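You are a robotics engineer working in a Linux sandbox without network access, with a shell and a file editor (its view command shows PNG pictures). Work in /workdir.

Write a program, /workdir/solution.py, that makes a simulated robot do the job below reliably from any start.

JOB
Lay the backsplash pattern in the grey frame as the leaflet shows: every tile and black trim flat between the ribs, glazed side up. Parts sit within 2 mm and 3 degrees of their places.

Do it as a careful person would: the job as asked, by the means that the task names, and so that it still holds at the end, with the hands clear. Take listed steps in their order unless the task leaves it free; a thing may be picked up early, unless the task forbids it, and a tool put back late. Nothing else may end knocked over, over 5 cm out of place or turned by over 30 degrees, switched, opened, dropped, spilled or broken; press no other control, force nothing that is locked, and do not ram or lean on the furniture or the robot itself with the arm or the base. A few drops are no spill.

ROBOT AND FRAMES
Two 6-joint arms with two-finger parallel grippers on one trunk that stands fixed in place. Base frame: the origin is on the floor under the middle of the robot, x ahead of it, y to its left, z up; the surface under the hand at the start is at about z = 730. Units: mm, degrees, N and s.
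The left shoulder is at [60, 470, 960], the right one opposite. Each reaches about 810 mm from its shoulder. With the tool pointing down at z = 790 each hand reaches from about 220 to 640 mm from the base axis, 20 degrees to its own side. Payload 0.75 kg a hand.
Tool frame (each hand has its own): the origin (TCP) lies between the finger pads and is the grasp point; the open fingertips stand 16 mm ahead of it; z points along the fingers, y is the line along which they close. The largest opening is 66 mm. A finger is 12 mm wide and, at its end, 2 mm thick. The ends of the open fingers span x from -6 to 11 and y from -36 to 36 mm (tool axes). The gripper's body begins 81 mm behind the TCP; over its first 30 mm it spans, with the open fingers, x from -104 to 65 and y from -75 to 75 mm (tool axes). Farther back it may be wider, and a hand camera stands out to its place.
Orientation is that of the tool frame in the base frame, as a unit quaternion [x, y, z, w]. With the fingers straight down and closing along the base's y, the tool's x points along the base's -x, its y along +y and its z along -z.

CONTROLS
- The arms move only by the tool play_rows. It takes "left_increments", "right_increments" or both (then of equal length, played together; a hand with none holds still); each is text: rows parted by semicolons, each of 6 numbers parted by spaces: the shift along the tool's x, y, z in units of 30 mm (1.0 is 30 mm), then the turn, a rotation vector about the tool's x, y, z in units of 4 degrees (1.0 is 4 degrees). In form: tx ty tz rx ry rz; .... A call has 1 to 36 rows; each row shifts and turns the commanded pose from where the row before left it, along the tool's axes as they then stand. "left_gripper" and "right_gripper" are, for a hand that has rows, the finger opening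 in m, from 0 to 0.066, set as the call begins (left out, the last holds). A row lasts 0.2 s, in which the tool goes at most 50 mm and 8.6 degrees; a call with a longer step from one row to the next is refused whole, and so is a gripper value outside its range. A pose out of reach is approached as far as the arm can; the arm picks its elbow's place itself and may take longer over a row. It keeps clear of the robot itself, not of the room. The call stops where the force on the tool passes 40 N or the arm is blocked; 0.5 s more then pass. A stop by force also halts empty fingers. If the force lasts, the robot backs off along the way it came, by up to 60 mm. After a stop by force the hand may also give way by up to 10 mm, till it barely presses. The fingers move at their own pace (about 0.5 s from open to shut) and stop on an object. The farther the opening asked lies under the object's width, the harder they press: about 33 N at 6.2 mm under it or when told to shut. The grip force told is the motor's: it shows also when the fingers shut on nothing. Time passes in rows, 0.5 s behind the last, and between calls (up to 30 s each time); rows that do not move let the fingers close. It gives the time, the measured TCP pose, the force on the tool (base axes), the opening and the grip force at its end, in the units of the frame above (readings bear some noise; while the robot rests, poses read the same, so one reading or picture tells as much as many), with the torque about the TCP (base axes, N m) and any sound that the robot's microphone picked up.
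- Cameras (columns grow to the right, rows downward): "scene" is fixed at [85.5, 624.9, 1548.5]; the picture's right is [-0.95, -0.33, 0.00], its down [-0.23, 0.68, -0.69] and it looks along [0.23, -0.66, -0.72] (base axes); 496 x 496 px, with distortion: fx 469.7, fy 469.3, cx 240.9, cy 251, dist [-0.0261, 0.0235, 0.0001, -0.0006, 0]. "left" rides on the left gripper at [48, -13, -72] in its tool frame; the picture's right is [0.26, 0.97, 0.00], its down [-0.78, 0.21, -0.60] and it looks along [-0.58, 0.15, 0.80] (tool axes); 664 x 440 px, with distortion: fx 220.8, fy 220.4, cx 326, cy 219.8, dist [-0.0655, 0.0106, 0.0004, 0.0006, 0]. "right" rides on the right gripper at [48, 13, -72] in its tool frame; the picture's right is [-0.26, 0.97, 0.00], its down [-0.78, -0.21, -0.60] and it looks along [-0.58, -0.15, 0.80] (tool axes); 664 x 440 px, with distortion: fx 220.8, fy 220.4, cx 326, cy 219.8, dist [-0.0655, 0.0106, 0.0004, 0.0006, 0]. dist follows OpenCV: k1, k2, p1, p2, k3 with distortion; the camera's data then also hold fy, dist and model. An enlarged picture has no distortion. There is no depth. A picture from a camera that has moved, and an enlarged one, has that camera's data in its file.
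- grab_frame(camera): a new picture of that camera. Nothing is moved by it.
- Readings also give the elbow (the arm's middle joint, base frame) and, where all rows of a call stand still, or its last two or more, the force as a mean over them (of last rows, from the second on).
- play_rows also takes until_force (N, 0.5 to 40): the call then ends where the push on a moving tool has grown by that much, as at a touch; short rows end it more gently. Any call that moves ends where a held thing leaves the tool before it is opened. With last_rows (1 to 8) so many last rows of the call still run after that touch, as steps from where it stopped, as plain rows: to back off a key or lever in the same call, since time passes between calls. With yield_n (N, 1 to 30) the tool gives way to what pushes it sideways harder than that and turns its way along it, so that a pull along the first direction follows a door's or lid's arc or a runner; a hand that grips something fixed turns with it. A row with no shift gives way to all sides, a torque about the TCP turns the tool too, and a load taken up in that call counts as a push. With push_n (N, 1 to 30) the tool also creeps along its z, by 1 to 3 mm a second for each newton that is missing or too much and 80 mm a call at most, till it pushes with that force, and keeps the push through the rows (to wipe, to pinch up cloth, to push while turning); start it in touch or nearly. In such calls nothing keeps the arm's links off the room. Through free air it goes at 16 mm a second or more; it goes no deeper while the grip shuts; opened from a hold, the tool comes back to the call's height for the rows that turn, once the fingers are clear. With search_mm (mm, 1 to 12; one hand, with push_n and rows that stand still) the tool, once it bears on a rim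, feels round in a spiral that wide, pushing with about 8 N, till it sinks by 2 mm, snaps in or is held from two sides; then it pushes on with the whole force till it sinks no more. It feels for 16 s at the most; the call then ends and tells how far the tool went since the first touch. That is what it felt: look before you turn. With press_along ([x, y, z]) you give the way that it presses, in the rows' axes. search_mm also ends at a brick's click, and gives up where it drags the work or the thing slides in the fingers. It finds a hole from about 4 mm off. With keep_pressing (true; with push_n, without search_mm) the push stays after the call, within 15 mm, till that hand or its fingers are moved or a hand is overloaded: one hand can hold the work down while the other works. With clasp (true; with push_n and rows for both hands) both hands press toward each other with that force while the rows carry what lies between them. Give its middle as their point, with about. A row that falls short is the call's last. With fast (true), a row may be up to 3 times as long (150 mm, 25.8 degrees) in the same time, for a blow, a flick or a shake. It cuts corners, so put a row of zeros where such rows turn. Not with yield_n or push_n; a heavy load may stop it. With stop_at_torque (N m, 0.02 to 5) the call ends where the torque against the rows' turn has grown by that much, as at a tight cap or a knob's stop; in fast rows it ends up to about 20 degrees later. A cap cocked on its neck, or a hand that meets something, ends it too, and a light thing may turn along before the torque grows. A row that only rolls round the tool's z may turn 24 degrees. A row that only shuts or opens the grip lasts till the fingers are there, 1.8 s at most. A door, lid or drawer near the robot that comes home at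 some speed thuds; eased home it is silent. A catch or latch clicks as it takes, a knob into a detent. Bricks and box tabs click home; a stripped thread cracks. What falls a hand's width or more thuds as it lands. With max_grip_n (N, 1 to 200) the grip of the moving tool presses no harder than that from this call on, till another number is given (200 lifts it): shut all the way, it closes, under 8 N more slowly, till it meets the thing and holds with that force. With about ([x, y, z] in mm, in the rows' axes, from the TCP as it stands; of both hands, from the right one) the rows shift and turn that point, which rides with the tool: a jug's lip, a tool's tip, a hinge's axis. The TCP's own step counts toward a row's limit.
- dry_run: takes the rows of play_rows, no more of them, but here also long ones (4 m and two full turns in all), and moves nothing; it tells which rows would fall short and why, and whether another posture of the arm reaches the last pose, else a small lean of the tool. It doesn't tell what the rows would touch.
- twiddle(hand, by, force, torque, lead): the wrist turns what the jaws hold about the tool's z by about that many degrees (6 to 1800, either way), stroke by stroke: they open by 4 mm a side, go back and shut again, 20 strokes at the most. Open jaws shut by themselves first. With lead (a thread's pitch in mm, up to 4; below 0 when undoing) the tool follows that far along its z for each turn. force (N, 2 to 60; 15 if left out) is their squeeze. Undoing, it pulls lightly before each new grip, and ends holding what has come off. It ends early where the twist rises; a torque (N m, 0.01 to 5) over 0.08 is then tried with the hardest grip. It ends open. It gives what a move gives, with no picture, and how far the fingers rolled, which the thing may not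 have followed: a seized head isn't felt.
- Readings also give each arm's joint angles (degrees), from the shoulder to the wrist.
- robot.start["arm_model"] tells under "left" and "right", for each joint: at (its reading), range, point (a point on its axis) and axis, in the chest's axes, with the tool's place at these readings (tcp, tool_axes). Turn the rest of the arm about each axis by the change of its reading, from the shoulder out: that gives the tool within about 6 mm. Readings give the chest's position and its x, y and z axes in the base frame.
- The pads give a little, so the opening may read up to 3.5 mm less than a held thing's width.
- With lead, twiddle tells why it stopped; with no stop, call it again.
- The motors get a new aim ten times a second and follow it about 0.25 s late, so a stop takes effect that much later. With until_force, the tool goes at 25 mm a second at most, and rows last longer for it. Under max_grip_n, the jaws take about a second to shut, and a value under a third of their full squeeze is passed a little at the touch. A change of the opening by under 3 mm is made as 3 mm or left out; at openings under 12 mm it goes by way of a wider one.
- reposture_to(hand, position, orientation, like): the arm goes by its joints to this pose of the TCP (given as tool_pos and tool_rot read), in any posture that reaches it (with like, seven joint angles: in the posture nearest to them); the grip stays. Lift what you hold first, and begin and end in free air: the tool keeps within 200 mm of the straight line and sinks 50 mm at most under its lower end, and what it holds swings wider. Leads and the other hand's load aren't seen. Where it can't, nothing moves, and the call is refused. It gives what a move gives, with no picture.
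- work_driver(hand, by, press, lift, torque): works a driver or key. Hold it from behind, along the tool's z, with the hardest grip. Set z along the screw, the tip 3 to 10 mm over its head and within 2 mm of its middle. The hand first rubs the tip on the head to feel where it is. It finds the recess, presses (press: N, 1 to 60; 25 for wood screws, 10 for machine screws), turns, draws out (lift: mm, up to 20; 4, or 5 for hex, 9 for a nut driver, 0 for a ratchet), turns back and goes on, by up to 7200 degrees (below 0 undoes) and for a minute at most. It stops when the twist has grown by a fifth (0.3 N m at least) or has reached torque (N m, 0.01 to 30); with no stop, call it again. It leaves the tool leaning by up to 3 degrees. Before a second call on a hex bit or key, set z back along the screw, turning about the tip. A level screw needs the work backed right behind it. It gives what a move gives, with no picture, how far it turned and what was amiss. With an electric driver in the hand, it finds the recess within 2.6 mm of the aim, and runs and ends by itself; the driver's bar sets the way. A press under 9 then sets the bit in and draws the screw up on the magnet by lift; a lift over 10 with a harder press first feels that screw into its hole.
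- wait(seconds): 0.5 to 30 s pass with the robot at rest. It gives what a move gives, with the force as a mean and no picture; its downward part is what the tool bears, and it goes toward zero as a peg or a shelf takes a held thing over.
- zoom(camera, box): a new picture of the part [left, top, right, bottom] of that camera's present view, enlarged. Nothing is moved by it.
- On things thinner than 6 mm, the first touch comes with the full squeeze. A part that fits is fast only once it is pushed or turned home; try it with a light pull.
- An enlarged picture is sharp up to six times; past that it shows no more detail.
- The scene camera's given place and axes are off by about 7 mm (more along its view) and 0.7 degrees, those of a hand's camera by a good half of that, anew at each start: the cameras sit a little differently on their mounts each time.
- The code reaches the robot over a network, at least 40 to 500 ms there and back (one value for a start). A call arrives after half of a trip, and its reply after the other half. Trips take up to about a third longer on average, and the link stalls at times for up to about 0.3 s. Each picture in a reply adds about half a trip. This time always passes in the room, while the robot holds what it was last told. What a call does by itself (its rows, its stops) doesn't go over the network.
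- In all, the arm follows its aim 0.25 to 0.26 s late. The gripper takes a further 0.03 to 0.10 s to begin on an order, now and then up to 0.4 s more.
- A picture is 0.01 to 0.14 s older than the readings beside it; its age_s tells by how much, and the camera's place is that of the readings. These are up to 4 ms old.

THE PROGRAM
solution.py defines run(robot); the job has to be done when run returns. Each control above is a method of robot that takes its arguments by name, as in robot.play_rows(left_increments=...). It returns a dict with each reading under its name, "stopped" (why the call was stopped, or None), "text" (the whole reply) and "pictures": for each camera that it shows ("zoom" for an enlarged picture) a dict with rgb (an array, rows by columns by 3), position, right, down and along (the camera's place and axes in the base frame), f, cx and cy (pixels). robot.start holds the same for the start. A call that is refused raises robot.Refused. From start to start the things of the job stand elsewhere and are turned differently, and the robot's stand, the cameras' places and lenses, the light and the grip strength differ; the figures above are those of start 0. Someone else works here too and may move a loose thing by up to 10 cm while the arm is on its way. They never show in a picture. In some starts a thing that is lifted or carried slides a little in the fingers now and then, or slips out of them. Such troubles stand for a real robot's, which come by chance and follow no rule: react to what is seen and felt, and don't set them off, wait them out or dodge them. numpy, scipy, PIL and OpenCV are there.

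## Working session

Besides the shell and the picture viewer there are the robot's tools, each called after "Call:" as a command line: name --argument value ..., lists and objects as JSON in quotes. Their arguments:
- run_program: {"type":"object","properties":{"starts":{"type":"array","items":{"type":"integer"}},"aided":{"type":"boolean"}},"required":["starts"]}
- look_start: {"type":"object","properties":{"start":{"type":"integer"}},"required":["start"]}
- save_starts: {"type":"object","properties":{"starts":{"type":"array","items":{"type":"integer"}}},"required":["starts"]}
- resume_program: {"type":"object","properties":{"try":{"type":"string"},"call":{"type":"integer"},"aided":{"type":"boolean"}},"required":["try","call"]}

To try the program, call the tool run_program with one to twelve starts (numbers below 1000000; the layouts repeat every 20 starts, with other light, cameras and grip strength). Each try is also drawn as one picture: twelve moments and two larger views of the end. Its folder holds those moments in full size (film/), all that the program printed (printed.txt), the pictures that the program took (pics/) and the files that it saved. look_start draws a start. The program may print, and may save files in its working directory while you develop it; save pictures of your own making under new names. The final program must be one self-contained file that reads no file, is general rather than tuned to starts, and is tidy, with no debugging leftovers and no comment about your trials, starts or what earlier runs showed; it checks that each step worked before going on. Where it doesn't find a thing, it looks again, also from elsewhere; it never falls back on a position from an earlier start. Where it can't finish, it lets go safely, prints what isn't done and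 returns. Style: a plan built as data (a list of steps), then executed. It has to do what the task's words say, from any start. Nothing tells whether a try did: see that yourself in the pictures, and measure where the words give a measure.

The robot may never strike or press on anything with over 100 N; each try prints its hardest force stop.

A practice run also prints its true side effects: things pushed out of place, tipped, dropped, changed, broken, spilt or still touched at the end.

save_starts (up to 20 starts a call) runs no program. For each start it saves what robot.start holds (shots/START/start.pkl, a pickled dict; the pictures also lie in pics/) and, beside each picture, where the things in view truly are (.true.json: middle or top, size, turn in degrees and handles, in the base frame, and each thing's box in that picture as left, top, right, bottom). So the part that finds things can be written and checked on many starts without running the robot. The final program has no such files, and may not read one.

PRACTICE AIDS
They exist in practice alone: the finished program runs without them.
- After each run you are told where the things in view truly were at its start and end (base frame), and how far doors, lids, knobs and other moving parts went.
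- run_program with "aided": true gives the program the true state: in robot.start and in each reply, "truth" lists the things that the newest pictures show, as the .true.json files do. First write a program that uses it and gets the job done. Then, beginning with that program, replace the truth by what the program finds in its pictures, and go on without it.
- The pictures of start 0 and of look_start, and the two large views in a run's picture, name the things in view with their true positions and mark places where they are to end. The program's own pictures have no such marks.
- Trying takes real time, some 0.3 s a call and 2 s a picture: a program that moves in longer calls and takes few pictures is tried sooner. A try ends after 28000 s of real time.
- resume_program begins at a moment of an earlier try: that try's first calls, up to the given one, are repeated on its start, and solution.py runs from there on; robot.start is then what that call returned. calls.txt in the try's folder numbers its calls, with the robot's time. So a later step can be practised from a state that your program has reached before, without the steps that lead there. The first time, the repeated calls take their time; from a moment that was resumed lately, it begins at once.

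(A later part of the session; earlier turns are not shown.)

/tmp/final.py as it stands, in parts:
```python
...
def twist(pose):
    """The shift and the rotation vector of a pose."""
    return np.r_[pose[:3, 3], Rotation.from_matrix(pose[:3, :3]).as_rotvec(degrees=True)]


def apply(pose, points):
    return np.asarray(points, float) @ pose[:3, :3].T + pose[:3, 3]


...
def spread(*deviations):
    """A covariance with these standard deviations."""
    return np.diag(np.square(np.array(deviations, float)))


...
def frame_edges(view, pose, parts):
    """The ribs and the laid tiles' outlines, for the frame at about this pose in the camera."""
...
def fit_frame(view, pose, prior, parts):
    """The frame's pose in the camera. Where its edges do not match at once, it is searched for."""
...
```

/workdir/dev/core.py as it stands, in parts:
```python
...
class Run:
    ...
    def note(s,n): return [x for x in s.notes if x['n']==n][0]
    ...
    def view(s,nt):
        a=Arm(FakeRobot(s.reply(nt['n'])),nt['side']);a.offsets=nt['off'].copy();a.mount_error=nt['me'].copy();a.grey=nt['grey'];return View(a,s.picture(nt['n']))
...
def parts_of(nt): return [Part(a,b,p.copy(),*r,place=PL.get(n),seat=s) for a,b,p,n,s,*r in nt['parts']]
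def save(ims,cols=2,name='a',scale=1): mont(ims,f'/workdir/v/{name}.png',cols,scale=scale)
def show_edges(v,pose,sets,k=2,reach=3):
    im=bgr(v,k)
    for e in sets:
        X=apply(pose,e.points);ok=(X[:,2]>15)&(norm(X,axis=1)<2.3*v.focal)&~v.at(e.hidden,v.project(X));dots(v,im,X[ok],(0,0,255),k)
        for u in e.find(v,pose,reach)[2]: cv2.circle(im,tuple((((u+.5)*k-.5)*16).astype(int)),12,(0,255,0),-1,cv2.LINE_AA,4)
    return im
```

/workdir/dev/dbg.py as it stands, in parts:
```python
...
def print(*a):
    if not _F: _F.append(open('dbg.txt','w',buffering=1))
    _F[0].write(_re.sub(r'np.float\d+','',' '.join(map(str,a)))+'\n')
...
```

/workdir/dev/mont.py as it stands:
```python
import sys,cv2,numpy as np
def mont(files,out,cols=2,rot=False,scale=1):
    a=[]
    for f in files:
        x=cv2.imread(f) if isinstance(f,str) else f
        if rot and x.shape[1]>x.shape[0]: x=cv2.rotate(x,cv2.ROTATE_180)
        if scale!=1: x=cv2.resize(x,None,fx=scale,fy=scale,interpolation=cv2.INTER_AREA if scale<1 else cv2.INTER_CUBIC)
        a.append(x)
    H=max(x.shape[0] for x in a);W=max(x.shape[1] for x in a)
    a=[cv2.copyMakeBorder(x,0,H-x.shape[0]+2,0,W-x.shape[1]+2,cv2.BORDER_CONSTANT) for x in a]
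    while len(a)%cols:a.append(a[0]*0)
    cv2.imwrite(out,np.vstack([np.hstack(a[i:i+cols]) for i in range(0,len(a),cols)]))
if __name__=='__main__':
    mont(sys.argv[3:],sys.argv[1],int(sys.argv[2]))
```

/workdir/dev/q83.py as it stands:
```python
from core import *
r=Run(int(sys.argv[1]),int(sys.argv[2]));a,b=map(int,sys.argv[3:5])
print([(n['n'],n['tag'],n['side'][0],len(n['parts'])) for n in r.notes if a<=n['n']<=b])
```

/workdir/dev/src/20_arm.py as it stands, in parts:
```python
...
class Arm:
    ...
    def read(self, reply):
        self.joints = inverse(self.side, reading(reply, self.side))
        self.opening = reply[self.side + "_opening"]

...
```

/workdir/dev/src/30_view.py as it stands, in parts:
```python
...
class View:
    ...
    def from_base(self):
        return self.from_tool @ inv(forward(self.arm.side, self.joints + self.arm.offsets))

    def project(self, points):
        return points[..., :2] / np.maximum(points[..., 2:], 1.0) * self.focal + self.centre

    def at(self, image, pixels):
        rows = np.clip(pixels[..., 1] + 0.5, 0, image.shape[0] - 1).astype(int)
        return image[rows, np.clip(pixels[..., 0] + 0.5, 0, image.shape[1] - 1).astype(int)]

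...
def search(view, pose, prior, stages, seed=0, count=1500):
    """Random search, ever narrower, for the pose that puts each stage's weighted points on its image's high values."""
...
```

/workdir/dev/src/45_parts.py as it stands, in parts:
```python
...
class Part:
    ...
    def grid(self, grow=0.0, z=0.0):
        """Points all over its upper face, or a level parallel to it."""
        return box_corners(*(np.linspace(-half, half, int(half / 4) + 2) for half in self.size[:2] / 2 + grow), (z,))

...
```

```bash
cd /workdir/runs; sed -n 120,330p 037_start2020/dbg.txt | cut -c1-200 | grep -v "^   locate\|grasp miss"; cd ../dev; python3 q83.py 37 2020 79 130
```

```text
   frame right 317 451 moved [-5.63  0.81 -1.44 -0.38  0.3   0.19]
   part 84 84 moved [ 0.26 -0.04 -0.15  0.06 -0.13  0.04] 258.0
   held 59 59 moved [ 0.59  0.21  1.14 -0.78 -0.19  0.78] 43.8
   held 59 59 moved [ 0.04  0.14 -0.04  0.07 -0.04  0.1 ] 43.8
   frame right 71 130 moved [-0.24  0.62 -0.13 -0.02 -0.06 -0.21]
blue square tile at row 1, column 1: the frame is no longer where it was seen
   frame right 576 726 moved [-0.4  -0.55  1.06  0.2  -0.12 -0.04]
   frame right 20 25 moved [-0.06  0.12  0.42 -0.    0.01  0.  ]
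   frame right 39 44 moved [-1.5   0.71  0.47  0.01  0.15  0.05]
      found blue square 0 [ 326.85 -386.42  750.29   -0.16   -0.19   93.44]
   survey missing {} 20
   STEP blue square tile at row 1, column 1 lay right 27/0/0/5.0 call 125 (array([-1,  1]), 10, 90, (3.5))
   frame right 406 509 moved [-6.14  0.11 -1.85 -0.3   0.42 -0.02]
   part 84 84 moved [-1.74 -0.47 -0.49  0.49 -0.58 -0.48] 313.0
   frame right 332 472 moved [-6.42  0.79 -2.24 -0.45  0.35  0.25]
   part 84 84 moved [-0.27  0.22  0.09 -0.12 -0.21 -0.05] 267.0
   held 61 61 moved [-0.44  0.25  0.81 -0.1   0.23  0.47] 43.8
   held 60 60 moved [-0.12  0.13 -1.04  0.21  2.29  0.02] 43.8
   frame right 61 107 moved [ 2.9   1.5  -1.92 -0.06  0.86 -0.43]
blue square tile at row 1, column 1: the frame is no longer where it was seen
   frame right 530 734 moved [ 0.13 -0.26  0.83  0.39 -0.2  -0.01]
   frame right 26 29 moved [ 0.09 -0.06  0.21  0.02  0.01 -0.01]
   frame right 37 42 moved [-0.92  0.52  0.49 -0.    0.13  0.02]
      found blue square 0 [ 329.49 -388.19  751.26    0.07    0.07   95.32]
   survey missing {} 20
   STEP blue square tile at row 1, column 1 lay right 27/0/0/5.0 call 147 (array([-1,  1]), 10, 90, (3.5))
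   frame right 306 498 moved [-6.3  -4.53 -0.29 -0.27 -0.12  0.3 ]
   part 11 84 moved [18.88 -0.21  0.96  0.52  0.85 -1.85] 19.0
blue square tile at row 1, column 1: the part is no longer where it was seen
   frame right 519 729 moved [-0.44 -0.41  0.36  0.17 -0.09 -0.04]
   frame right 45 50 moved [-4.57  1.28  0.19  0.    0.05  0.12]
   frame right 51 66 moved [-6.21  2.91 -1.03 -0.01  0.22  0.11]
      found blue square 0 [ 293.69 -364.82  749.78    0.06    0.04  178.41]
   survey missing {} 20
   STEP blue square tile at row 1, column 1 lay right 16/0/0/5.0 call 160 (array([-1,  1]), 17, 90, (3.5))
   frame right 22 25 moved [-0.36  0.42  1.01  0.    0.06  0.02]
   part 84 84 moved [ 1.87 -0.49  0.2   0.28 -0.14  0.09] 281.0
   frame right 4 4 moved [-0.91  0.48  1.23  0.02  0.14  0.04]
   part 84 84 moved [-0.81  0.2   0.12  0.22 -0.19  0.08] 324.0
   held 64 64 moved [-0.34  0.31  0.44  0.02 -0.08 -0.31] 43.8
   held 63 63 moved [-0.1   0.02  0.14  0.04  0.06  0.06] 43.8
   frame right 34 76 moved [ 0.07  0.36 -0.73 -0.06  0.07 -0.03]
blue square tile at row 1, column 1: the frame is no longer where it was seen
   frame right 524 735 moved [-0.29 -0.47  0.29  0.17 -0.06 -0.04]
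   frame right 48 51 moved [-4.52  1.35  0.11 -0.01  0.06  0.12]
   frame right 69 79 moved [-7.43  3.23 -1.55 -0.03  0.39  0.35]
      found blue square 0 [ 293.59 -366.23  749.25   -0.06    0.04   87.62]
   survey missing {} 20
   STEP blue square tile at row 1, column 1 lay right 16/0/0/5.0 call 182 (array([-1,  1]), 17, 90, (3.5))
   frame right 20 21 moved [-0.55  0.62  1.43  0.    0.08  0.04]
   part 84 84 moved [ 1.55 -0.21  0.83  0.45 -0.1  -0.06] 272.0
   frame right 4 4 moved [-0.93  0.49  1.23  0.02  0.14  0.04]
   part 84 84 moved [-0.48  0.51 -0.37  0.03 -0.15  0.24] 325.0
   held 63 63 moved [-0.82  0.34  0.56  0.   -0.08 -0.33] 43.8
   held 63 63 moved [-0.01 -0.03  0.06 -0.01 -0.11  0.07] 43.8
   frame right 35 76 moved [ 0.32  0.47 -0.63 -0.04  0.06 -0.06]
blue square tile at row 1, column 1: the frame is no longer where it was seen
   frame right 529 741 moved [-0.35 -0.16  0.61  0.16 -0.05 -0.01]
   frame right 48 50 moved [-4.84  1.28 -0.05  0.01  0.07  0.13]
   frame right 69 77 moved [-7.78  3.12 -1.24 -0.09  0.39  0.43]
      found blue square 0 [ 293.56 -365.02  749.46    0.08    0.12   87.77]
   survey missing {} 20
   STEP blue square tile at row 1, column 1 lay right 16/0/0/5.0 call 204 (array([-1,  1]), 17, 90, (3.5))
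   frame right 21 27 moved [-0.36  0.47  1.02 -0.    0.05  0.03]
   part 84 84 moved [ 1.84 -0.26 -0.01  0.21 -0.2   0.07] 276.0
   frame right 5 5 moved [-0.83  0.46  1.16  0.02  0.13  0.03]
   part 84 84 moved [-0.82 -0.03  0.18  0.3  -0.16  0.13] 321.0
   held 62 62 moved [-0.88  0.35  0.29 -0.28  0.12 -0.2 ] 43.8
   held 62 62 moved [-0.12  0.15  0.18 -0.11 -0.04 -0.02] 43.8
   frame right 33 81 moved [ 0.06  0.2  -1.25 -0.06  0.09 -0.06]
blue square tile at row 1, column 1: the frame is no longer where it was seen
   frame right 548 726 moved [-0.08 -0.31 -0.15  0.31 -0.17  0.01]
   frame left 198 330 moved [-0.05  0.39  0.34 -0.01 -0.   -0.11]
   frame left 227 388 moved [-2.14  1.38  0.13  0.05  0.4  -0.49]
      found blue square 0 [ 452.08    7.4   772.69    0.58  -28.95 -107.44]
   survey missing {} 20
   STEP blue square tile at row 1, column 1 lay left 0/0/0/5.0 call 229 (array([-1,  1]), 13, 0, (3.5))
   frame left 288 366 moved [-0.32  1.28  0.05  0.01  0.08 -0.01]
   part 65 65 moved [ 3.99  0.15 -1.69 -0.2  -0.03  0.06] 238.0
   frame left 218 287 moved [ 0.62 -0.08  0.85 -0.11  0.   -0.02]
   part 64 64 moved [ 0.46 -0.19 -0.09 -0.03 -0.32 -0.07] 316.0
   held 64 65 moved [ 2.94  0.22 -0.32 -0.08 -0.96 -0.14] 43.8
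   held 65 65 moved [-0.02  0.03 -0.08 -0.   -0.18  0.01] 43.8
   frame left 163 245 moved [-0.07  0.43  0.48 -0.09  0.21  0.05]
   gap above [2.82 0.85 9.35]
   held 66 66 moved [-0.02  0.    0.03  0.02 -0.14 -0.02] 43.8
   frame left 142 224 moved [ 0.81  0.82 -3.72  0.21 -1.06  0.24]
   gap landed [5.42 3.27 0.92] [-0.28 -0.54  0.17] [-0.03 -0.43 -0.74 -0.39  0.07  0.4 ]
   gap [ 1.73 -0.22 -1.3 ] aimed [2.42 0.27 0.8 ] [ 0.25  0.3  -0.11] [ 0.04 -2.18  0.04 -0.16 -0.19  0.02]
   gap [ 1.57 -0.24 -1.34] aimed [-0.7  -0.42 -0.5 ] [-0.07  0.04  0.01] [-0.25 -2.3   0.52 -0.04 -0.78 -0.27]
   gap [ 1.55 -0.25 -1.33] aimed [-1.5  -0.44 -0.5 ] [-0.16 -0.21  0.12] [-0.27 -2.21  0.34  0.19 -0.44 -0.17]
   gap [ 1.51 -0.36 -1.37] aimed [-2.3  -0.45 -0.5 ] [-0.16 -0.32  0.11] [-0.3  -2.25  0.42  0.1  -0.39 -0.15]
   gap [ 0.29 -0.26 -1.28] aimed [-3.1  -0.56 -0.5 ] [-0.26 -0.34  0.23] [-0.29 -2.14  0.19 -0.1  -0.2  -0.08]
   held 66 66 moved [ 0.02 -0.02 -0.07  0.02  0.    0.01] 43.8
   frame left 143 219 moved [-0.04  0.35 -0.07 -0.08  0.14 -0.01]
   gap seated [ 0.37  0.12 -0.94]
   frame left 205 286 moved [-0.1  -0.06  0.12 -0.1   0.11 -0.  ]
   SEAT blue square tile at row 1, column 1 [0.58 0.4  0.41] [-0.49 -0.32 -0.16 -0.35 -0.27 -0.21] [0.45 0.44 0.67 1.63 1.08 0.49] TRUE [ -1. -89.   3.] yaw 3 tilt 8 frame [405.0, -60.0] -90.0
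   STEP blue square tile at row 1, column 4 lay right 0/0/0/5.0 call 251 (array([1, 1]), 10, 90, (3.5))
   part 84 84 moved [-3.82  1.2  -4.32 -0.01  0.32  0.01] 287.0
   part 84 84 moved [-0.16  0.26  0.22  0.1  -0.13  0.14] 356.0
   held 64 64 moved [ 0.89  0.27  0.98  0.65 -0.56  0.09] 43.8
   held 65 65 moved [-0.06  0.06  0.16 -0.01 -0.04 -0.01] 43.8
   frame right 212 316 moved [-1.08  2.68 -1.89 -0.53  0.01 -0.06]
   gap above [ 5.23  6.1  11.77]
   held 65 65 moved [-0.07  0.09  0.08 -0.09  0.15  0.01] 43.8
   frame right 192 297 moved [ 0.31  0.54  0.06 -0.16  0.05 -0.06]
   gap landed [4.23 1.66 0.8 ] [-0.38  0.33  0.42] [-0.03 -0.18 -0.56  0.42  0.06 -0.03]
   gap [4.09 1.8  0.81] aimed [ 1.23 -0.7   0.8 ] [-0.12  0.13 -0.08] [ 0.49 -0.61 -0.59  0.45  0.03  0.7 ]
   gap [3.95 1.76 0.85] aimed [ 0.29 -1.5   0.8 ] [-0.03  0.08 -0.41] [ 0.65 -0.57 -0.66  0.33  0.07  0.57]
   gap [2.51 0.15 0.84] aimed [-0.65 -2.3   0.8 ] [ 0.07  0.18 -0.81] [ 0.55 -0.61 -0.58  0.3  -0.12  0.09]
   gap [2.46 0.16 0.79] aimed [-1.29 -0.2   0.8 ] [0.26 0.37 0.09] [ 0.44 -0.52 -0.77  0.3  -0.32  0.07]
   gap [2.4  0.33 0.76] aimed [-2.14 -0.2   0.8 ] [ 0.51  0.31 -0.08] [ 0.59 -0.5  -0.8   0.04 -0.79  0.95]
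   gap [2.43 5.16 1.35] aimed [-3.  -0.2  0.8] [-1.19  0.98  0.29] [ 0.34 -0.55 -0.7   0.06 -0.36  0.33]
   gap [2.49 5.08 0.78] aimed [-3.77  2.16  0.8 ] [0.25 0.41 0.06] [ 0.78 -0.5  -0.8   0.32 -0.26  0.37]
   gap [2.47 5.62 0.74] aimed [-3.71  1.28  0.8 ] [ 0.25  0.26 -0.11] [ 0.93 -0.48 -0.51  0.2  -0.66  1.21]
   gap [2.26 7.81 0.77] aimed [-3.73  1.02  0.8 ] [-0.95  0.79 -0.06] [ 0.61 -0.52 -0.53 -0.28 -0.38  0.41]
   gap [2.5  7.09 0.62] aimed [-3.9   2.41  0.8 ] [-0.31  0.31  0.06] [ 0.79 -0.36 -1.15  0.74  0.37  0.16]
   gap above [ 5.63  5.53 11.32]
   held 65 65 moved [-0.03 -0.01  0.05  0.01 -0.29  0.03] 43.8
   frame right 199 298 moved [ 0.23  0.48  0.09 -0.2   0.   -0.06]
   gap landed [4.09 2.88 0.67] [-0.11 -0.35 -0.04] [ 0.01 -0.63  0.26  0.35 -0.46  0.24]
   gap [4.51 4.83 1.39] aimed [ 1.09 -0.12  0.8 ] [-0.99  0.68  0.05] [ 0.31 -0.67 -0.48 -0.36  0.04  0.14]
   gap [2.55 2.44 1.29] aimed [0.71 1.03 0.8 ] [-0.06  0.2   0.4 ] [ 0.33 -0.65 -0.46  0.31 -0.18  0.33]
   gap [2.63 2.48 1.22] aimed [-0.85 -0.96  0.8 ] [ 0.13  0.24 -0.25] [ 0.64 -2.65  0.64  0.16 -0.82  0.71]
   gap [2.7  2.25 1.04] aimed [-1.57 -1.72  0.8 ] [ 0.07  0.17 -0.49] [ 0.74 -2.51  0.27  0.18 -0.51  0.52]
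   gap [2.57 1.86 1.04] aimed [-2.3 -2.7  0.8] [ 0.07  0.17 -0.57] [ 0.83 -2.47  0.22  0.19 -0.45  0.52]
   gap [2.58 2.25 0.96] aimed [-3.23 -3.5   0.8 ] [ 0.22  0.16 -0.34] [ 1.02 -0.79 -0.29  0.03 -0.7   1.04]
   gap [2.62 3.31 1.08] aimed [-3.62 -3.9   0.8 ] [-0.91  0.75  0.05] [ 0.67 -2.56  0.29 -0.39 -0.35  0.51]
   gap [2.48 2.57 0.87] aimed [-3.58 -2.89  0.8 ] [-0.2   0.54 -0.06] [ 0.8  -0.72 -0.44  0.64 -0.24  0.22]
   gap [2.54 2.91 0.58] aimed [-3.72 -2.03  0.8 ] [ 0.04  0.63 -0.06] [ 0.81 -0.84 -0.23  0.5  -0.92  0.93]
   gap [2.56 2.77 0.55] aimed [-3.66 -2.49  0.8 ] [-0.04  0.38  0.01] [ 0.88 -2.56  0.26  0.4  -0.51  1.06]
   frame right 265 379 moved [ 0.3  -2.72 -0.07  0.18 -0.01  0.05]
   SEAT blue square tile at row 1, column 4 [0.08 0.54 0.22] [ 0.02 -0.48 -0.09  0.21 -0.14  0.15] [0.43 0.45 1.29 2.47 1.91 0.5 ] TRUE [1. 0. 0.] yaw 0 tilt 0 frame [405.0, -60.0] -90.0
   STEP white square tile at row 1, column 5 lay right 0/0/0/5.0 call 299 (array([1, 1]), 10, 90, (3.5))
   part 84 84 moved [ 6.7  -0.85 -4.    0.02  0.11 -0.54] 247.0
   part 84 84 moved [ 0.04  0.09 -0.49  0.09 -0.18  0.07] 358.0
   held 63 65 moved [ 0.02  0.31  0.59  0.13 -0.62 -0.09] 43.8
   held 65 65 moved [-0.07  0.03  0.29  0.09 -0.02 -0.02] 43.8
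   frame right 234 336 moved [-0.81 -0.07  0.3   0.14 -0.03  0.1 ]
   gap above [6.34 4.87 9.69]
   held 65 65 moved [0.   0.06 0.01 0.01 0.06 0.03] 43.8
   frame right 210 314 moved [-0.33  2.75 -0.84 -0.36 -0.16 -0.18]
   gap landed [6.4  3.26 2.25] [ 0.33 -0.5   0.22] [ 0.13 -0.38 -0.47  0.26 -0.44  0.01]
   gap [4.64 2.26 1.24] aimed [3.4  0.26 0.8 ] [-0.36  0.35 -0.1 ] [ 0.09 -0.51 -0.43 -0.06 -0.04 -0.03]
   gap [4.55 2.15 1.39] aimed [ 1.64 -0.7   0.8 ] [ 0.13 -0.09 -0.39] [ 0.56 -0.39 -0.41  0.28 -0.01 -0.06]
   gap [2.5  0.99 1.21] aimed [ 0.75 -1.5   0.8 ] [-0.35  0.19 -0.28] [ 0.22 -0.42 -0.41 -0.18  0.19 -0.04]
   gap [2.57 1.   1.25] aimed [-0.9 -1.1  0.8] [ 0.35  0.13 -0.05] [ 0.54 -0.48 -0.44  0.24 -0.26  0.3 ]
   gap [2.53 0.43 1.17] aimed [-1.63 -1.9   0.8 ] [-0.11  0.44 -0.26] [ 0.39 -2.23  0.03 -0.2  -0.29  0.15]
   gap [2.49 0.29 1.24] aimed [-2.47 -0.2   0.8 ] [ 0.43  0.22 -0.12] [ 0.53 -0.13 -1.13  0.28 -0.04  0.13]
   gap [2.57 1.73 1.42] aimed [-3.31 -0.2   0.8 ] [0.01 0.58 0.39] [ 0.48 -0.21 -0.97 -0.2  -0.39  0.88]
   gap [2.47 1.85 1.43] aimed [-3.63 -0.7   0.8 ] [ 0.43  0.23 -0.21] [ 0.78 -0.25 -0.85  0.26 -0.42  0.93]
   gap [2.39 3.11 1.22] aimed [-3.73 -1.5   0.8 ] [ 0.02  0.62 -0.1 ] [ 0.69 -0.56 -0.31 -0.24 -0.69  0.69]
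   gap [2.55 1.9  1.25] aimed [-3.81 -1.49  0.8 ] [ 0.38  0.2  -0.94] [ 0.86 -2.13 -0.1   0.27 -0.29  0.26]
   gap above [ 4.23  4.81 10.75]
   held 65 65 moved [-0.01 -0.05 -0.01  0.04 -0.47  0.01] 43.8
   frame right 204 279 moved [ 0.01 -2.69  0.57  0.2  -0.01  0.12]
   gap landed [2.   1.55 0.7 ] [0.23 0.05 0.08] [ 0.16 -0.12 -0.26 -0.08 -0.28  0.24]
   gap [0.56 0.58 0.59] aimed [-0.7 -0.7  0.8] [-0.09  0.19  0.02] [ 0.16 -2.32  0.18 -0.1  -0.29  0.18]
   gap [0.06 0.01 0.61] aimed [-0.7 -0.7  0.8] [ 0.16 -0.03 -0.08] [ 0.22 -2.3   0.16  0.06 -0.27  0.34]
   held 65 65 moved [ 0.01  0.01 -0.03  0.04 -0.1  -0.03] 43.8
   frame right 195 288 moved [-0.11 -0.17 -0.1   0.08  0.02  0.01]
   gap seated [-0.14  0.08  1.02]
   frame right 361 488 moved [0.09 0.   0.16 0.16 0.01 0.06]
   SEAT white square tile at row 1, column 5 [0.27 0.67 1.09] [-0.15  0.55  0.68  0.5  -0.53  0.31] [0.43 0.44 0.77 1.59 1.52 0.46] TRUE [0. 0. 0.] yaw 0 tilt 0 frame [405.0, -60.0] -90.0
   STEP blue square tile at row 1, column 6 lay right 0/0/0/5.0 call 339 (array([1, 1]), 10, 90, (3.5))
   part 84 84 moved [-1.76  1.83 -3.8   0.05  0.21 -0.36] 272.0
   part 84 84 moved [-0.1   0.02  0.35  0.16 -0.12  0.05] 378.0
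   held 64 64 moved [ 0.35  0.27  0.68  0.26 -0.31  0.14] 43.8
   held 63 63 moved [-0.12  0.08  0.31 -0.06  0.29 -0.12] 43.8
   frame right 264 324 moved [-0.38 -0.17  0.16 -0.01 -0.03  0.04]
   gap above [3.83 3.3  9.17]
   held 63 63 moved [-0.01  0.04  0.14  0.01 -0.13  0.07] 43.8
   frame right 270 303 moved [-0.43  0.14 -0.07  0.05 -0.03  0.04]
   gap landed [4.69 3.17 2.4 ] [-0.05 -0.24 -0.03] [ 0.31  0.17 -0.6  -0.36  0.21  0.4 ]
   gap [1.76 1.07 1.69] aimed [1.69 0.17 0.8 ] [-0.05  0.06 -0.01] [ 0.23 -0.18 -0.61 -0.21 -0.14  0.35]
   gap [0.88 0.51 0.8 ] aimed [-0.7 -0.7  0.8] [-0.04  0.06 -0.16] [ 0.4  -0.16 -0.87  0.31  0.06  0.29]
   gap [0.75 0.45 0.88] aimed [-0.7 -0.7  0.8] [ 0.12 -0.09 -0.18] [ 0.48 -0.17 -0.82  0.02  0.09  0.54]
   gap [0.05 0.72 0.62] aimed [-1.5 -0.2  0.8] [ 0.13  0.08 -0.33] [ 0.42 -0.21 -0.79 -0.33 -0.04  0.24]
   gap [-0.12  0.24  0.48] aimed [-0.2 -0.7  0.8] [0.04 0.13 0.  ] [ 0.24 -2.29  0.11 -0.21 -0.23 -0.18]
   held 64 64 moved [ 0.06 -0.12 -0.29  0.07 -0.08 -0.02] 43.8
[(79, 'laid', 'r', 20), (81, 'pick', 'r', 20), (83, 'pick', 'r', 20), (89, 'lifted', 'r', 20), (91, 'hover', 'r', 20), (97, 'at', 'r', 19), (99, 'at', 'r', 19), (101, 'at', 'r', 19), (103, 'at', 'r', 19), (105, 'pick', 'r', 20), (107, 'pick', 'r', 20), (111, 'lifted', 'r', 20), (113, 'hover', 'r', 20), (119, 'at', 'r', 19), (121, 'at', 'r', 19), (123, 'at', 'r', 19), (125, 'at', 'r', 19), (127, 'pick', 'r', 20), (129, 'pick', 'r', 20)]
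```

```bash
cd /workdir/dev; cat > q90.py <<'E'
from core import *
# frame-edge overlay: RUN START "[notes]"
r=Run(int(sys.argv[1]),int(sys.argv[2]));ims=[]
for n in eval(sys.argv[3]):
    nt=r.note(n);v=r.view(nt);ps=parts_of(nt);pose=v.from_base@nt['frame']
    fit=fit_frame(v,pose,spread(3,3,2,.5,.5,.5),ps);print(n,fit.agreeing,fit.visible,twist(inv(pose)@fit.pose))
    ims.append(show_edges(v,fit.pose,frame_edges(v,fit.pose,ps),2)[40:-200,140:-140])
save(ims,2,scale=0.8)
E
python3 q90.py 37 2020 "[91,113]"; sed -n 1,40p ../runs/037_start2020/printed.txt | cut -c1-200
```

```text
91 63 107 [-0.26  0.36  0.45  0.04  0.14 -0.12]
113 70 126 [-0.2   0.61 -0.12 -0.03 -0.04 -0.19]
calls 995 s 2227
```

View /workdir/v/a.png

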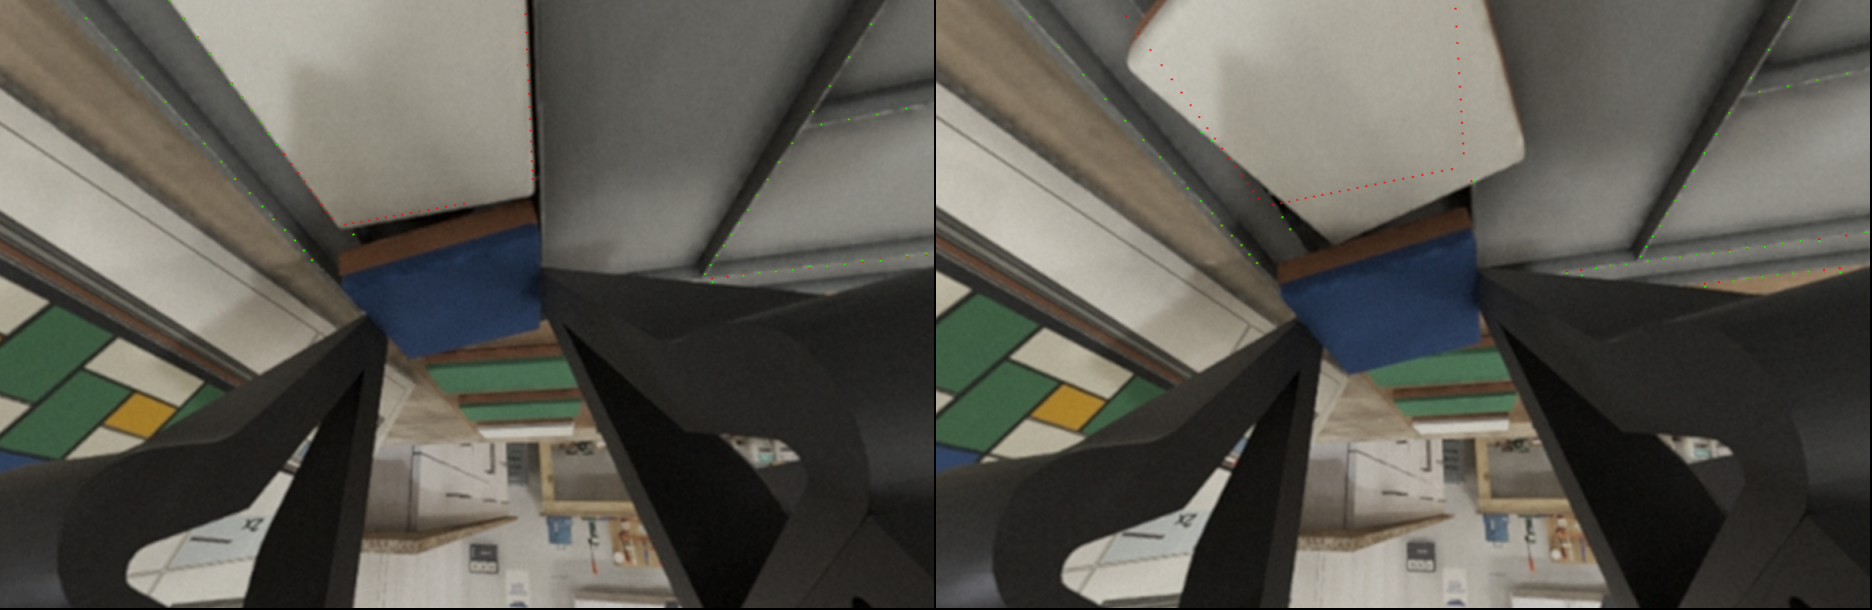

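```bash
cd /workdir/dev; cat q74.py; python3 q74.py 37 2020 86 114; python3 - <<'E'
from core import *
r=Run(37,2020);nt=r.note(91);v=r.view(nt);ps=parts_of(nt)
p=[p for p in ps if p.place and p.colour=='white'][0]
X=v.project(apply(v.from_base@p.pose,p.grid(-6)));X=X[(X[:,1]>30)]
print(v.arm.grey,np.percentile(v.at(v.hues,X),[5,50,95],axis=0),np.percentile(v.at(v.rgb,X),[5,50,95],axis=0))
E
```

```text
from core import *
r=Run(int(sys.argv[1]),int(sys.argv[2]));a,b=int(sys.argv[3]),int(sys.argv[4])
for i in range(a,b):
    n,kw,rep,_=r.log[i]
    if n=='grab_frame': print(i,'grab',kw);continue
    h='left' if any(k.startswith('left') for k in kw) or kw.get('hand')=='left' else 'right'
    if h+'_tool_pos' not in rep: print(i,n);continue
    T=reading(rep,h);rows=kw.get(h+'_increments','')
    print(i,n,h,rows.count(';')+1,kw.get(h+'_gripper'),'pos',T[:3,3].round(1),'yaw %.0f tilt %.0f'%(heading(T@DOWN),tilt(T)),'F',rep[h+'_ft_force'],'op',rep[h+'_opening'],'J',np.round(inverse(h,T)),(rep['stopped'] or ''),'OOR' if 'out of reach' in rep['text'] else '', [l for l in rep['text'].split('\n') if 'sound' in l or 'heard' in l or 'keep' in l][:1])
86 play_rows right 3 None pos [ 325.2 -386.   769.6] yaw 91 tilt 31 F [0.8, -0.6, 2.8] op 58.8 J [  -4.   21.  138.   54.   39. -143.]   []
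87 play_rows right 1 0.0 pos [ 324.9 -386.   769.1] yaw 90 tilt 31 F [-2.1, 0.1, 7.0] op 43.8 J [  -4.   21.  138.   54.   39. -143.]   []
88 play_rows right 1 None pos [ 326.9 -386.3  795.8] yaw 91 tilt 31 F [2.1, 0.5, -5.8] op 43.8 J [  -4.   15.  138.   49.   42. -137.]   []
89 grab {'camera': 'right'}
90 play_rows right 15 None pos [476.9  48.2 790. ] yaw 93 tilt 32 F [-1.2, -1.3, 2.0] op 43.8 J [ 46.  60.  48.  23.  46. -57.]   []
91 grab {'camera': 'right'}
92 play_rows right 15 None pos [ 327.9 -387.1  786.6] yaw 91 tilt 31 F [1.2, 0.0, 1.9] op 43.8 J [  -4.   17.  138.   51.   42. -139.]   []
93 play_rows right 3 None pos [ 327.3 -387.2  771.4] yaw 90 tilt 32 F [-5.7, -3.8, 20.3] op 43.8 J [  -5.   20.  138.   54.   40. -143.]   []
94 play_rows right 1 0.053 pos [ 327.6 -386.5  767.7] yaw 90 tilt 31 F [-0.6, 0.2, 1.8] op 52.8 J [  -4.   21.  138.   55.   39. -144.]   []
95 play_rows right 3 None pos [ 330.8 -386.5  805.5] yaw 91 tilt 31 F [1.6, -0.3, -4.6] op 52.8 J [  -4.   13.  137.   48.   44. -135.]   []
96 play_rows right 18 0.066 pos [374.2 -78.8 971.8] yaw -1 tilt 3 F [-5.7, -6.3, -2.1] op 65.8 J [50. 32. 60.  2. 91. 51.]   []
97 grab {'camera': 'right'}
98 play_rows right 12 0.066 pos [ 323.2 -397.8  924.2] yaw -2 tilt 2 F [6.7, 1.9, -0.2] op 65.8 J [ 14.  -9. 127.   2.  64.  15.]   []
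99 grab {'camera': 'right'}
100 play_rows right 6 0.066 pos [ 325.9 -403.   816.9] yaw -3 tilt 12 F [0.5, 0.3, 3.1] op 65.8 J [ 17.   1. 145. -10.  23.  29.]   []
101 grab {'camera': 'right'}
102 play_rows right 5 0.066 pos [ 320.1 -409.4  817.3] yaw -4 tilt 25 F [1.1, 1.1, 1.8] op 65.8 J [ 22.  -2. 154. -62.  13.  85.]   []
103 grab {'camera': 'right'}
104 play_rows right 18 0.059 pos [ 324.4 -386.3  803. ] yaw 91 tilt 30 F [1.2, -0.4, 2.4] op 58.8 J [  -3.   13.  138.   46.   43. -133.]   []
105 grab {'camera': 'right'}
106 play_rows right 1 None pos [ 327.7 -388.2  783. ] yaw 90 tilt 31 F [-3.9, 0.8, 2.5] op 58.8 J [  -4.   18.  138.   51.   41. -138.]   []
107 grab {'camera': 'right'}
108 play_rows right 3 None pos [ 328.4 -388.   770.1] yaw 90 tilt 31 F [-2.2, -0.2, 3.9] op 58.8 J [  -4.   21.  137.   53.   39. -142.]   []
109 play_rows right 1 0.0 pos [ 329.7 -387.3  769.6] yaw 90 tilt 31 F [-2.7, -0.6, 3.8] op 43.8 J [  -4.   21.  137.   53.   39. -142.]   []
110 play_rows right 1 None pos [ 329.3 -388.8  795.5] yaw 91 tilt 30 F [5.2, 0.4, -5.5] op 43.8 J [  -4.   15.  137.   48.   42. -136.]   []
111 grab {'camera': 'right'}
112 play_rows right 15 None pos [476.6  51.9 793.2] yaw 92 tilt 32 F [-2.4, -1.6, 4.3] op 43.8 J [ 46.  61.  47.  23.  47. -56.]   []
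113 grab {'camera': 'right'}
[153.22 153.61 147.35] [[ 0.04 -0.   -0.21]
 [ 0.08  0.01 -0.08]
 [ 0.11  0.02  0.14]] [[129.34 124.95 111.57]
 [148.89 142.95 129.8 ]
 [180.52 178.54 167.45]]
```

```bash
cd /workdir/dev; cat q84.py; python3 q84.py 37 2020 "[79,97,119,141]" "(477,10,766)"
```

```text
from core import *
r=Run(int(sys.argv[1]),int(sys.argv[2]));ims=[];c=np.array(eval(sys.argv[4]),float);h=int(sys.argv[5]) if len(sys.argv)>5 else 110
for n in eval(sys.argv[3]):
    nt=r.note(n);v=r.view(nt);u=v.project(apply(v.from_base,c[None]))[0].astype(int);im=cv2.copyMakeBorder(bgr(v),300,300,300,300,0)
    x,y=np.clip(u,-150,750)+300;ims.append(cv2.resize(im[y-h*3//4:y+h*3//4,x-h:x+h],(440,330),interpolation=cv2.INTER_CUBIC));print(n,nt['side'],inv(v.from_base)[:3,3].round())
save(ims,3)
79 right [437. -48. 884.]
97 right [ 337.  -64. 1041.]
119 right [ 338.  -64. 1038.]
141 right [ 337.  -63. 1038.]
```

View /workdir/v/a.png

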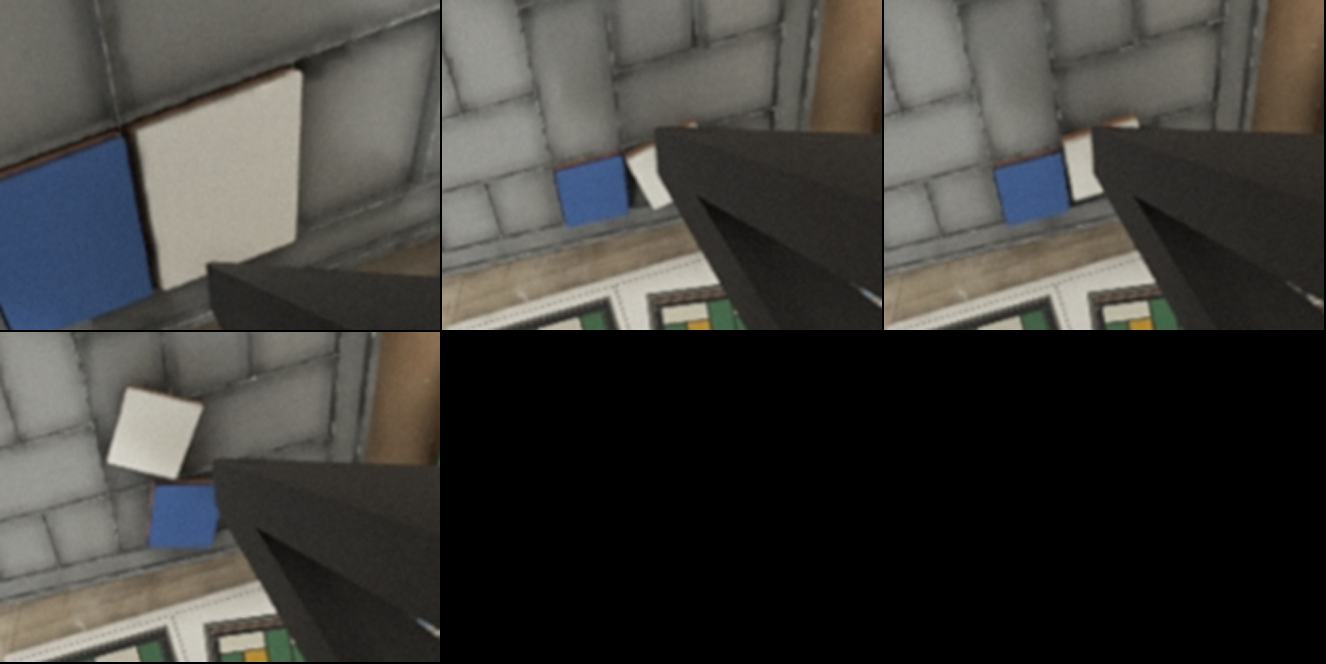

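```bash
cd /workdir/runs; python3 - <<'E'
import glob,re,numpy as np
rows=[]
for f in sorted(glob.glob('0[23]*/dbg.txt')):
    L=open(f).read().split('\n')[:7]
    if all(l.startswith('   frame') for l in L):
        m=[np.array(re.search(r'\[(.*)\]',l).group(1).split(),float) for l in L]
        rows.append((f.split('/')[0],[np.abs(x[:2]).max() for x in m]))
A=np.array([r[1] for r in rows]);print(len(A),np.percentile(A,[50,90,97,100],axis=0).round(1))
for n,r in rows:
    if max(r[1],r[2],r[4],r[5],r[6])>4: print(n,np.round(r,1))
E
grep -v "^   locate\|grasp miss" 037_start2027/dbg.txt | cut -c1-200 | tail -90
```

```text
74 [[ 6.   0.8  0.7  8.2  1.3  0.7  0.4]
 [23.3  1.8  1.3 19.5  2.2  1.2  0.7]
 [70.1  2.1  3.4 22.9  5.5  1.6  1. ]
 [76.8  5.7  8.2 33.  15.1  2.3  1.9]]
023_start0 [ 7.1  1.   7.2 22.   5.6  0.4  1. ]
027_start119 [12.3  2.1  8.2 31.   4.8  0.9  0.8]
034_start399 [27.4  5.7  3.8 33.  15.1  2.3  1. ]
037_start2037 [10.2  1.6  1.2  3.8  9.2  1.7  1.9]
      found blue square 0 [ 388.86 -317.06  753.84    0.01    0.      2.  ]
      found yellow square 0 [ 548.09 -237.29  753.95    0.01    0.    176.97]
      found white square 0 [ 627.65 -317.11  753.94    0.04   -0.    176.96]
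      found white square 0 [ 548.22 -317.09  753.93    0.02    0.    177.86]
      found black short trim 0 [ 549.05 -168.57  761.75    0.07   -0.    179.99]
   survey missing {} 20
checkpoint 1 call 35
   STEP white square tile at row 1, column 5 put_down right 22/0/0/8.0 call 35 
   part 84 84 moved [ 1.29 -0.66 -0.13  0.13 -0.71  0.1 ] 245.0
   part 84 84 moved [ 0.32 -0.23 -0.38  0.03 -0.32  0.01] 247.0
   held 43 45 moved [-0.13 -0.08  0.56 -0.05 -0.02 -0.24] 43.9
   held 60 60 moved [ 0.06  0.02 -0.02  0.08 -0.1  -0.03] 43.9
   frame right 327 359 moved [ 0.09  0.57 -0.33 -0.02  0.03 -0.  ]
   STEP white square tile at row 1, column 5 lay left 38/0/0/5.0 call 51 (array([-1,  1]), 21, 0, (3.5))
   frame left 308 328 moved [ 0.69  0.07 -0.17 -0.06  0.1  -0.07]
   part 84 84 moved [ 0.36  3.27 -0.08 -0.58 -0.99 -0.45] 250.0
   frame left 254 293 moved [ 0.41 -0.08  0.28 -0.01  0.07 -0.09]
   part 84 84 moved [-0.01 -0.03 -0.26  0.16 -0.13 -0.07] 162.0
   held 56 57 moved [-0.91 -0.16 -0.45 -0.5  -0.03 -0.92] 43.7
   held 46 57 moved [ 0.05 -0.09 -0.03 -0.07 -0.06  0.01] 43.7
   frame left 127 132 moved [ 0.57  0.38  0.1  -0.03 -0.1  -0.02]
   gap above [4.12 1.72 7.35]
   held 46 57 moved [ 0.04  0.02 -0.07  0.    0.04 -0.07] 43.7
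   frame left 96 106 moved [ 0.33  0.22 -0.06 -0.06 -0.11 -0.06]
   gap landed [3.81 2.42 0.8 ] [-0.04  0.06  0.16] [-0.03 -0.31 -1.25  0.24 -0.22  0.03]
   gap [1.34 0.22 0.66] aimed [ 0.81 -0.58  0.8 ] [ 0.05 -0.07 -0.52] [-0.04 -2.2  -0.06  0.25  0.15 -0.58]
   gap [-2.31  0.36 -1.51] aimed [-0.7 -0.2  0.8] [ 0.13 -0.01  0.13] [ 0.21 -2.22 -0.32 -0.36  0.19  0.62]
   held 47 57 moved [ 0.03 -0.01 -0.01  0.02  0.01 -0.03] 43.7
   frame left 106 110 moved [ 0.2   0.58 -0.14 -0.06 -0.06 -0.07]
   gap seated [-2.22  0.74 -1.46]
   frame left 157 175 moved [-0.04 -0.01 -0.12 -0.05 -0.09 -0.05]
   SEAT white square tile at row 1, column 5 [0.96 0.47 0.51] [-0.79 -0.31  0.01 -0.06 -1.19  0.42] [0.58 0.43 0.48 0.8  0.46 0.58] TRUE [0. 0. 0.] yaw 0 tilt 0 frame [555.0, 90.0] -90.0
   STEP blue square tile at row 1, column 6 lay right 35/0/0/5.0 call 73 (array([-1, -1]), 21, 0, (3.5))
   part 84 84 moved [ 2.34 -1.03 -0.5   0.19 -0.91  0.32] 233.0
   part 84 84 moved [-0.26 -0.24 -0.12  0.01 -0.    0.1 ] 211.0
   held 57 57 moved [-0.05 -0.01  0.25  0.08  0.03  0.31] 43.7
   held 57 57 moved [ 0.04 -0.   -0.01  0.09 -0.05  0.11] 43.7
   frame right 151 195 moved [ 0.15 -0.7   0.16  0.03 -0.1  -0.07]
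   gap above [3.4  3.03 9.26]
   held 57 57 moved [-0.07  0.04 -0.06  0.02 -0.25  0.01] 43.7
   frame right 124 178 moved [ 3.07 -0.36  0.86  0.5   0.9   1.24]
   gap landed [-2.79  1.55  2.73] [-0.63 -1.51 -0.5 ] [-0.08 -0.35 -0.67 -0.51 -0.1   0.61]
   gap [-1.77  1.42  2.64] aimed [-1.5 -0.7  0.8] [-0.23 -0.47  0.58] [-0.53 -0.33 -0.81  1.17  0.22 -0.71]
   gap [-1.64  1.28  2.75] aimed [-1.5 -1.5  0. ] [-0.29 -0.32  0.77] [-0.53 -0.41 -0.16  0.64  0.14 -0.01]
   gap [-0.9   1.6   2.58] aimed [-1.5 -2.3 -0.8] [-0.03 -0.16  1.04] [-0.44 -0.51  0.27 -0.37 -0.11  1.19]
   gap [-1.5   0.56  2.67] aimed [-1.1 -3.1 -1.6] [ 0.13 -0.25  0.52] [-0.52 -2.05 -0.23 -0.03 -0.08  0.09]
   gap [-0.94  0.05  2.77] aimed [-1.5 -0.2  0.8] [ 0.13 -0.01 -0.04] [-0.19 -0.36 -0.52 -0.22 -0.15  0.21]
   held 57 57 moved [-0.11  0.04  0.26 -0.09 -1.52 -0.01] 43.7
   frame right 147 179 moved [-0.4  -0.3   0.14 -0.07  0.2  -0.38]
   gap seated [1.4  0.87 1.54]
   gap [0.65 0.22 2.19] aimed [-0.7 -0.2  0. ] [-0.13 -0.36  0.15] [-0.15 -0.49 -0.33  0.62 -0.17 -0.4 ]
   gap [0.63 0.11 2.21] aimed [-0.7 -0.2  0.8] [-0.18 -0.21  0.23] [-0.25 -2.46  0.1   0.28 -0.32  0.02]
   held 57 57 moved [ 0.   -0.    0.01 -0.06 -0.12 -0.03] 43.7
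   frame right 152 183 moved [-0.18  0.    0.17 -0.04  0.21 -0.23]
   gap seated [0.79 0.06 2.29]
   frame right 176 183 moved [-0.85 -0.06  0.12 -0.05  0.1  -0.32]
   SEAT blue square tile at row 1, column 6 [2.54 2.36 6.19] [ 1.35 -1.4   2.89  0.08 -8.21 -2.39] [0.54 0.43 0.57 0.99 0.59 0.53] TRUE [ 5. -1.  3.] yaw -2 tilt 7 frame [555.0, 90.0] -90.0
   frame right 243 274 moved [-2.08  0.18  0.65  0.07 -0.1  -0.49]
   frame right 141 173 moved [ 2.73  0.63  1.36 -0.18  1.16 -0.58]
   SEAT blue square tile at row 1, column 6 [2.08 2.01 6.06] [ 0.94 -1.17  2.43 -0.13 -9.24 -2.12] [0.57 0.42 0.44 0.58 0.38 0.42] TRUE [ 5. -1.  3.] yaw -2 tilt 7 frame [555.0, 90.0] -90.0
   frame left 633 722 moved [-2.46 -0.63  0.56  0.22 -0.12 -0.41]
   frame right 0 0 moved [ 0.  0.  0. -0. -0.  0.]
   frame right 54 61 moved [-1.48  0.74  0.3   0.05  0.    0.07]
      found blue square 0 [ 389.67 -316.37  753.11    0.04   -0.77    2.11]
   frame right 14 14 moved [-0.89  0.85  0.21  0.02 -0.01 -0.06]
   frame right 150 211 moved [-1.8   1.37  0.79 -0.01 -0.29 -0.32]
      found blue square 0 [ 375.27 -232.65  753.92   -0.48    0.16   63.33]
   frame right 37 39 moved [-0.47  0.27  0.14  0.01 -0.01 -0.01]
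   frame right 236 331 moved [ 2.36  2.92 -0.48  0.24  0.3  -0.44]
      found blue square 0 [ 457.37 -222.44  752.95   -0.83   -0.5    83.36]
   frame right 250 293 moved [-0.32  0.01  0.23 -0.01 -0.09 -0.1 ]
   frame right 180 239 moved [ 3.3   0.4   1.44 -0.27  1.48 -0.34]
      found blue square 0 [636.58 -34.48 767.3   -7.19  -7.2   88.04]
   survey missing {} 20
   frame left 640 723 moved [-2.8   0.23  0.14  0.23 -0.04 -0.5 ]
   frame right 279 335 moved [-1.53  0.42 -0.18  0.01 -0.14 -0.26]
   frame right 181 243 moved [ 2.76  0.47  1.46 -0.16  1.47 -0.47]
      found blue square 0 [636.84 -33.96 767.31 -14.42   0.09 177.64]
   frame right 42 42 moved [-1.84  1.17  0.14  0.    0.01 -0.31]
   frame right 192 253 moved [-1.78  1.95 -0.32  0.03  0.21 -0.42]
      found blue square 0 [ 459.56 -222.92  753.44   -0.88   -0.59   83.45]
   frame right 0 0 moved [ 0.  0.  0. -0.  0.  0.]
   frame right 43 49 moved [-0.09 -0.13 -0.06  0.03 -0.01  0.02]
      found blue square 0 [ 389.58 -316.82  753.39   -0.56   -0.61   91.63]
   frame right 13 13 moved [-0.62 -0.16 -0.69 -0.01  0.01 -0.06]
   frame right 138 200 moved [-1.24  0.09  1.3   0.19 -0.49 -0.28]
      found blue square 0 [ 375.15 -231.9   754.93   -0.34    0.28   63.08]
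   survey missing {} 20
Could not lay the far row of tiles no part for the blue square tile at row 1, column 6 is within reach
calls 177 real s 425 robot s 329.5
```

```bash
cd /workdir/dev; python3 q83.py 37 2027 73 125;
```

```text
[(73, 'laid', 'l', 20), (76, 'pick', 'r', 20), (78, 'pick', 'r', 20), (82, 'lifted', 'r', 20), (84, 'hover', 'r', 20), (89, 'landed', 'r', 20), (95, 'seated', 'r', 20), (98, 'seated', 'r', 20), (101, 'laid', 'r', 20), (103, 'at', 'r', 20), (105, 'at', 'r', 20), (108, 'at', 'l', 16), (111, 'at', 'r', 16), (113, 'at', 'r', 16), (115, 'at', 'r', 16), (117, 'at', 'r', 17), (119, 'at', 'r', 17), (121, 'at', 'r', 18), (123, 'at', 'r', 18), (125, 'at', 'r', 18)]
```

```bash
cd /workdir/dev; python3 q90.py 37 2027 "[84,89,101,105]"
```

```text
84 150 195 [ 0.12 -0.71  0.05  0.01 -0.18 -0.07]
89 123 177 [ 0.05 -0.15  0.13 -0.02 -0.14 -0.04]
101 171 182 [-1.16  0.28  0.51 -0.12  0.23 -0.77]
105 144 173 [ 3.03  0.76  1.64 -0.19  1.39 -0.67]
```

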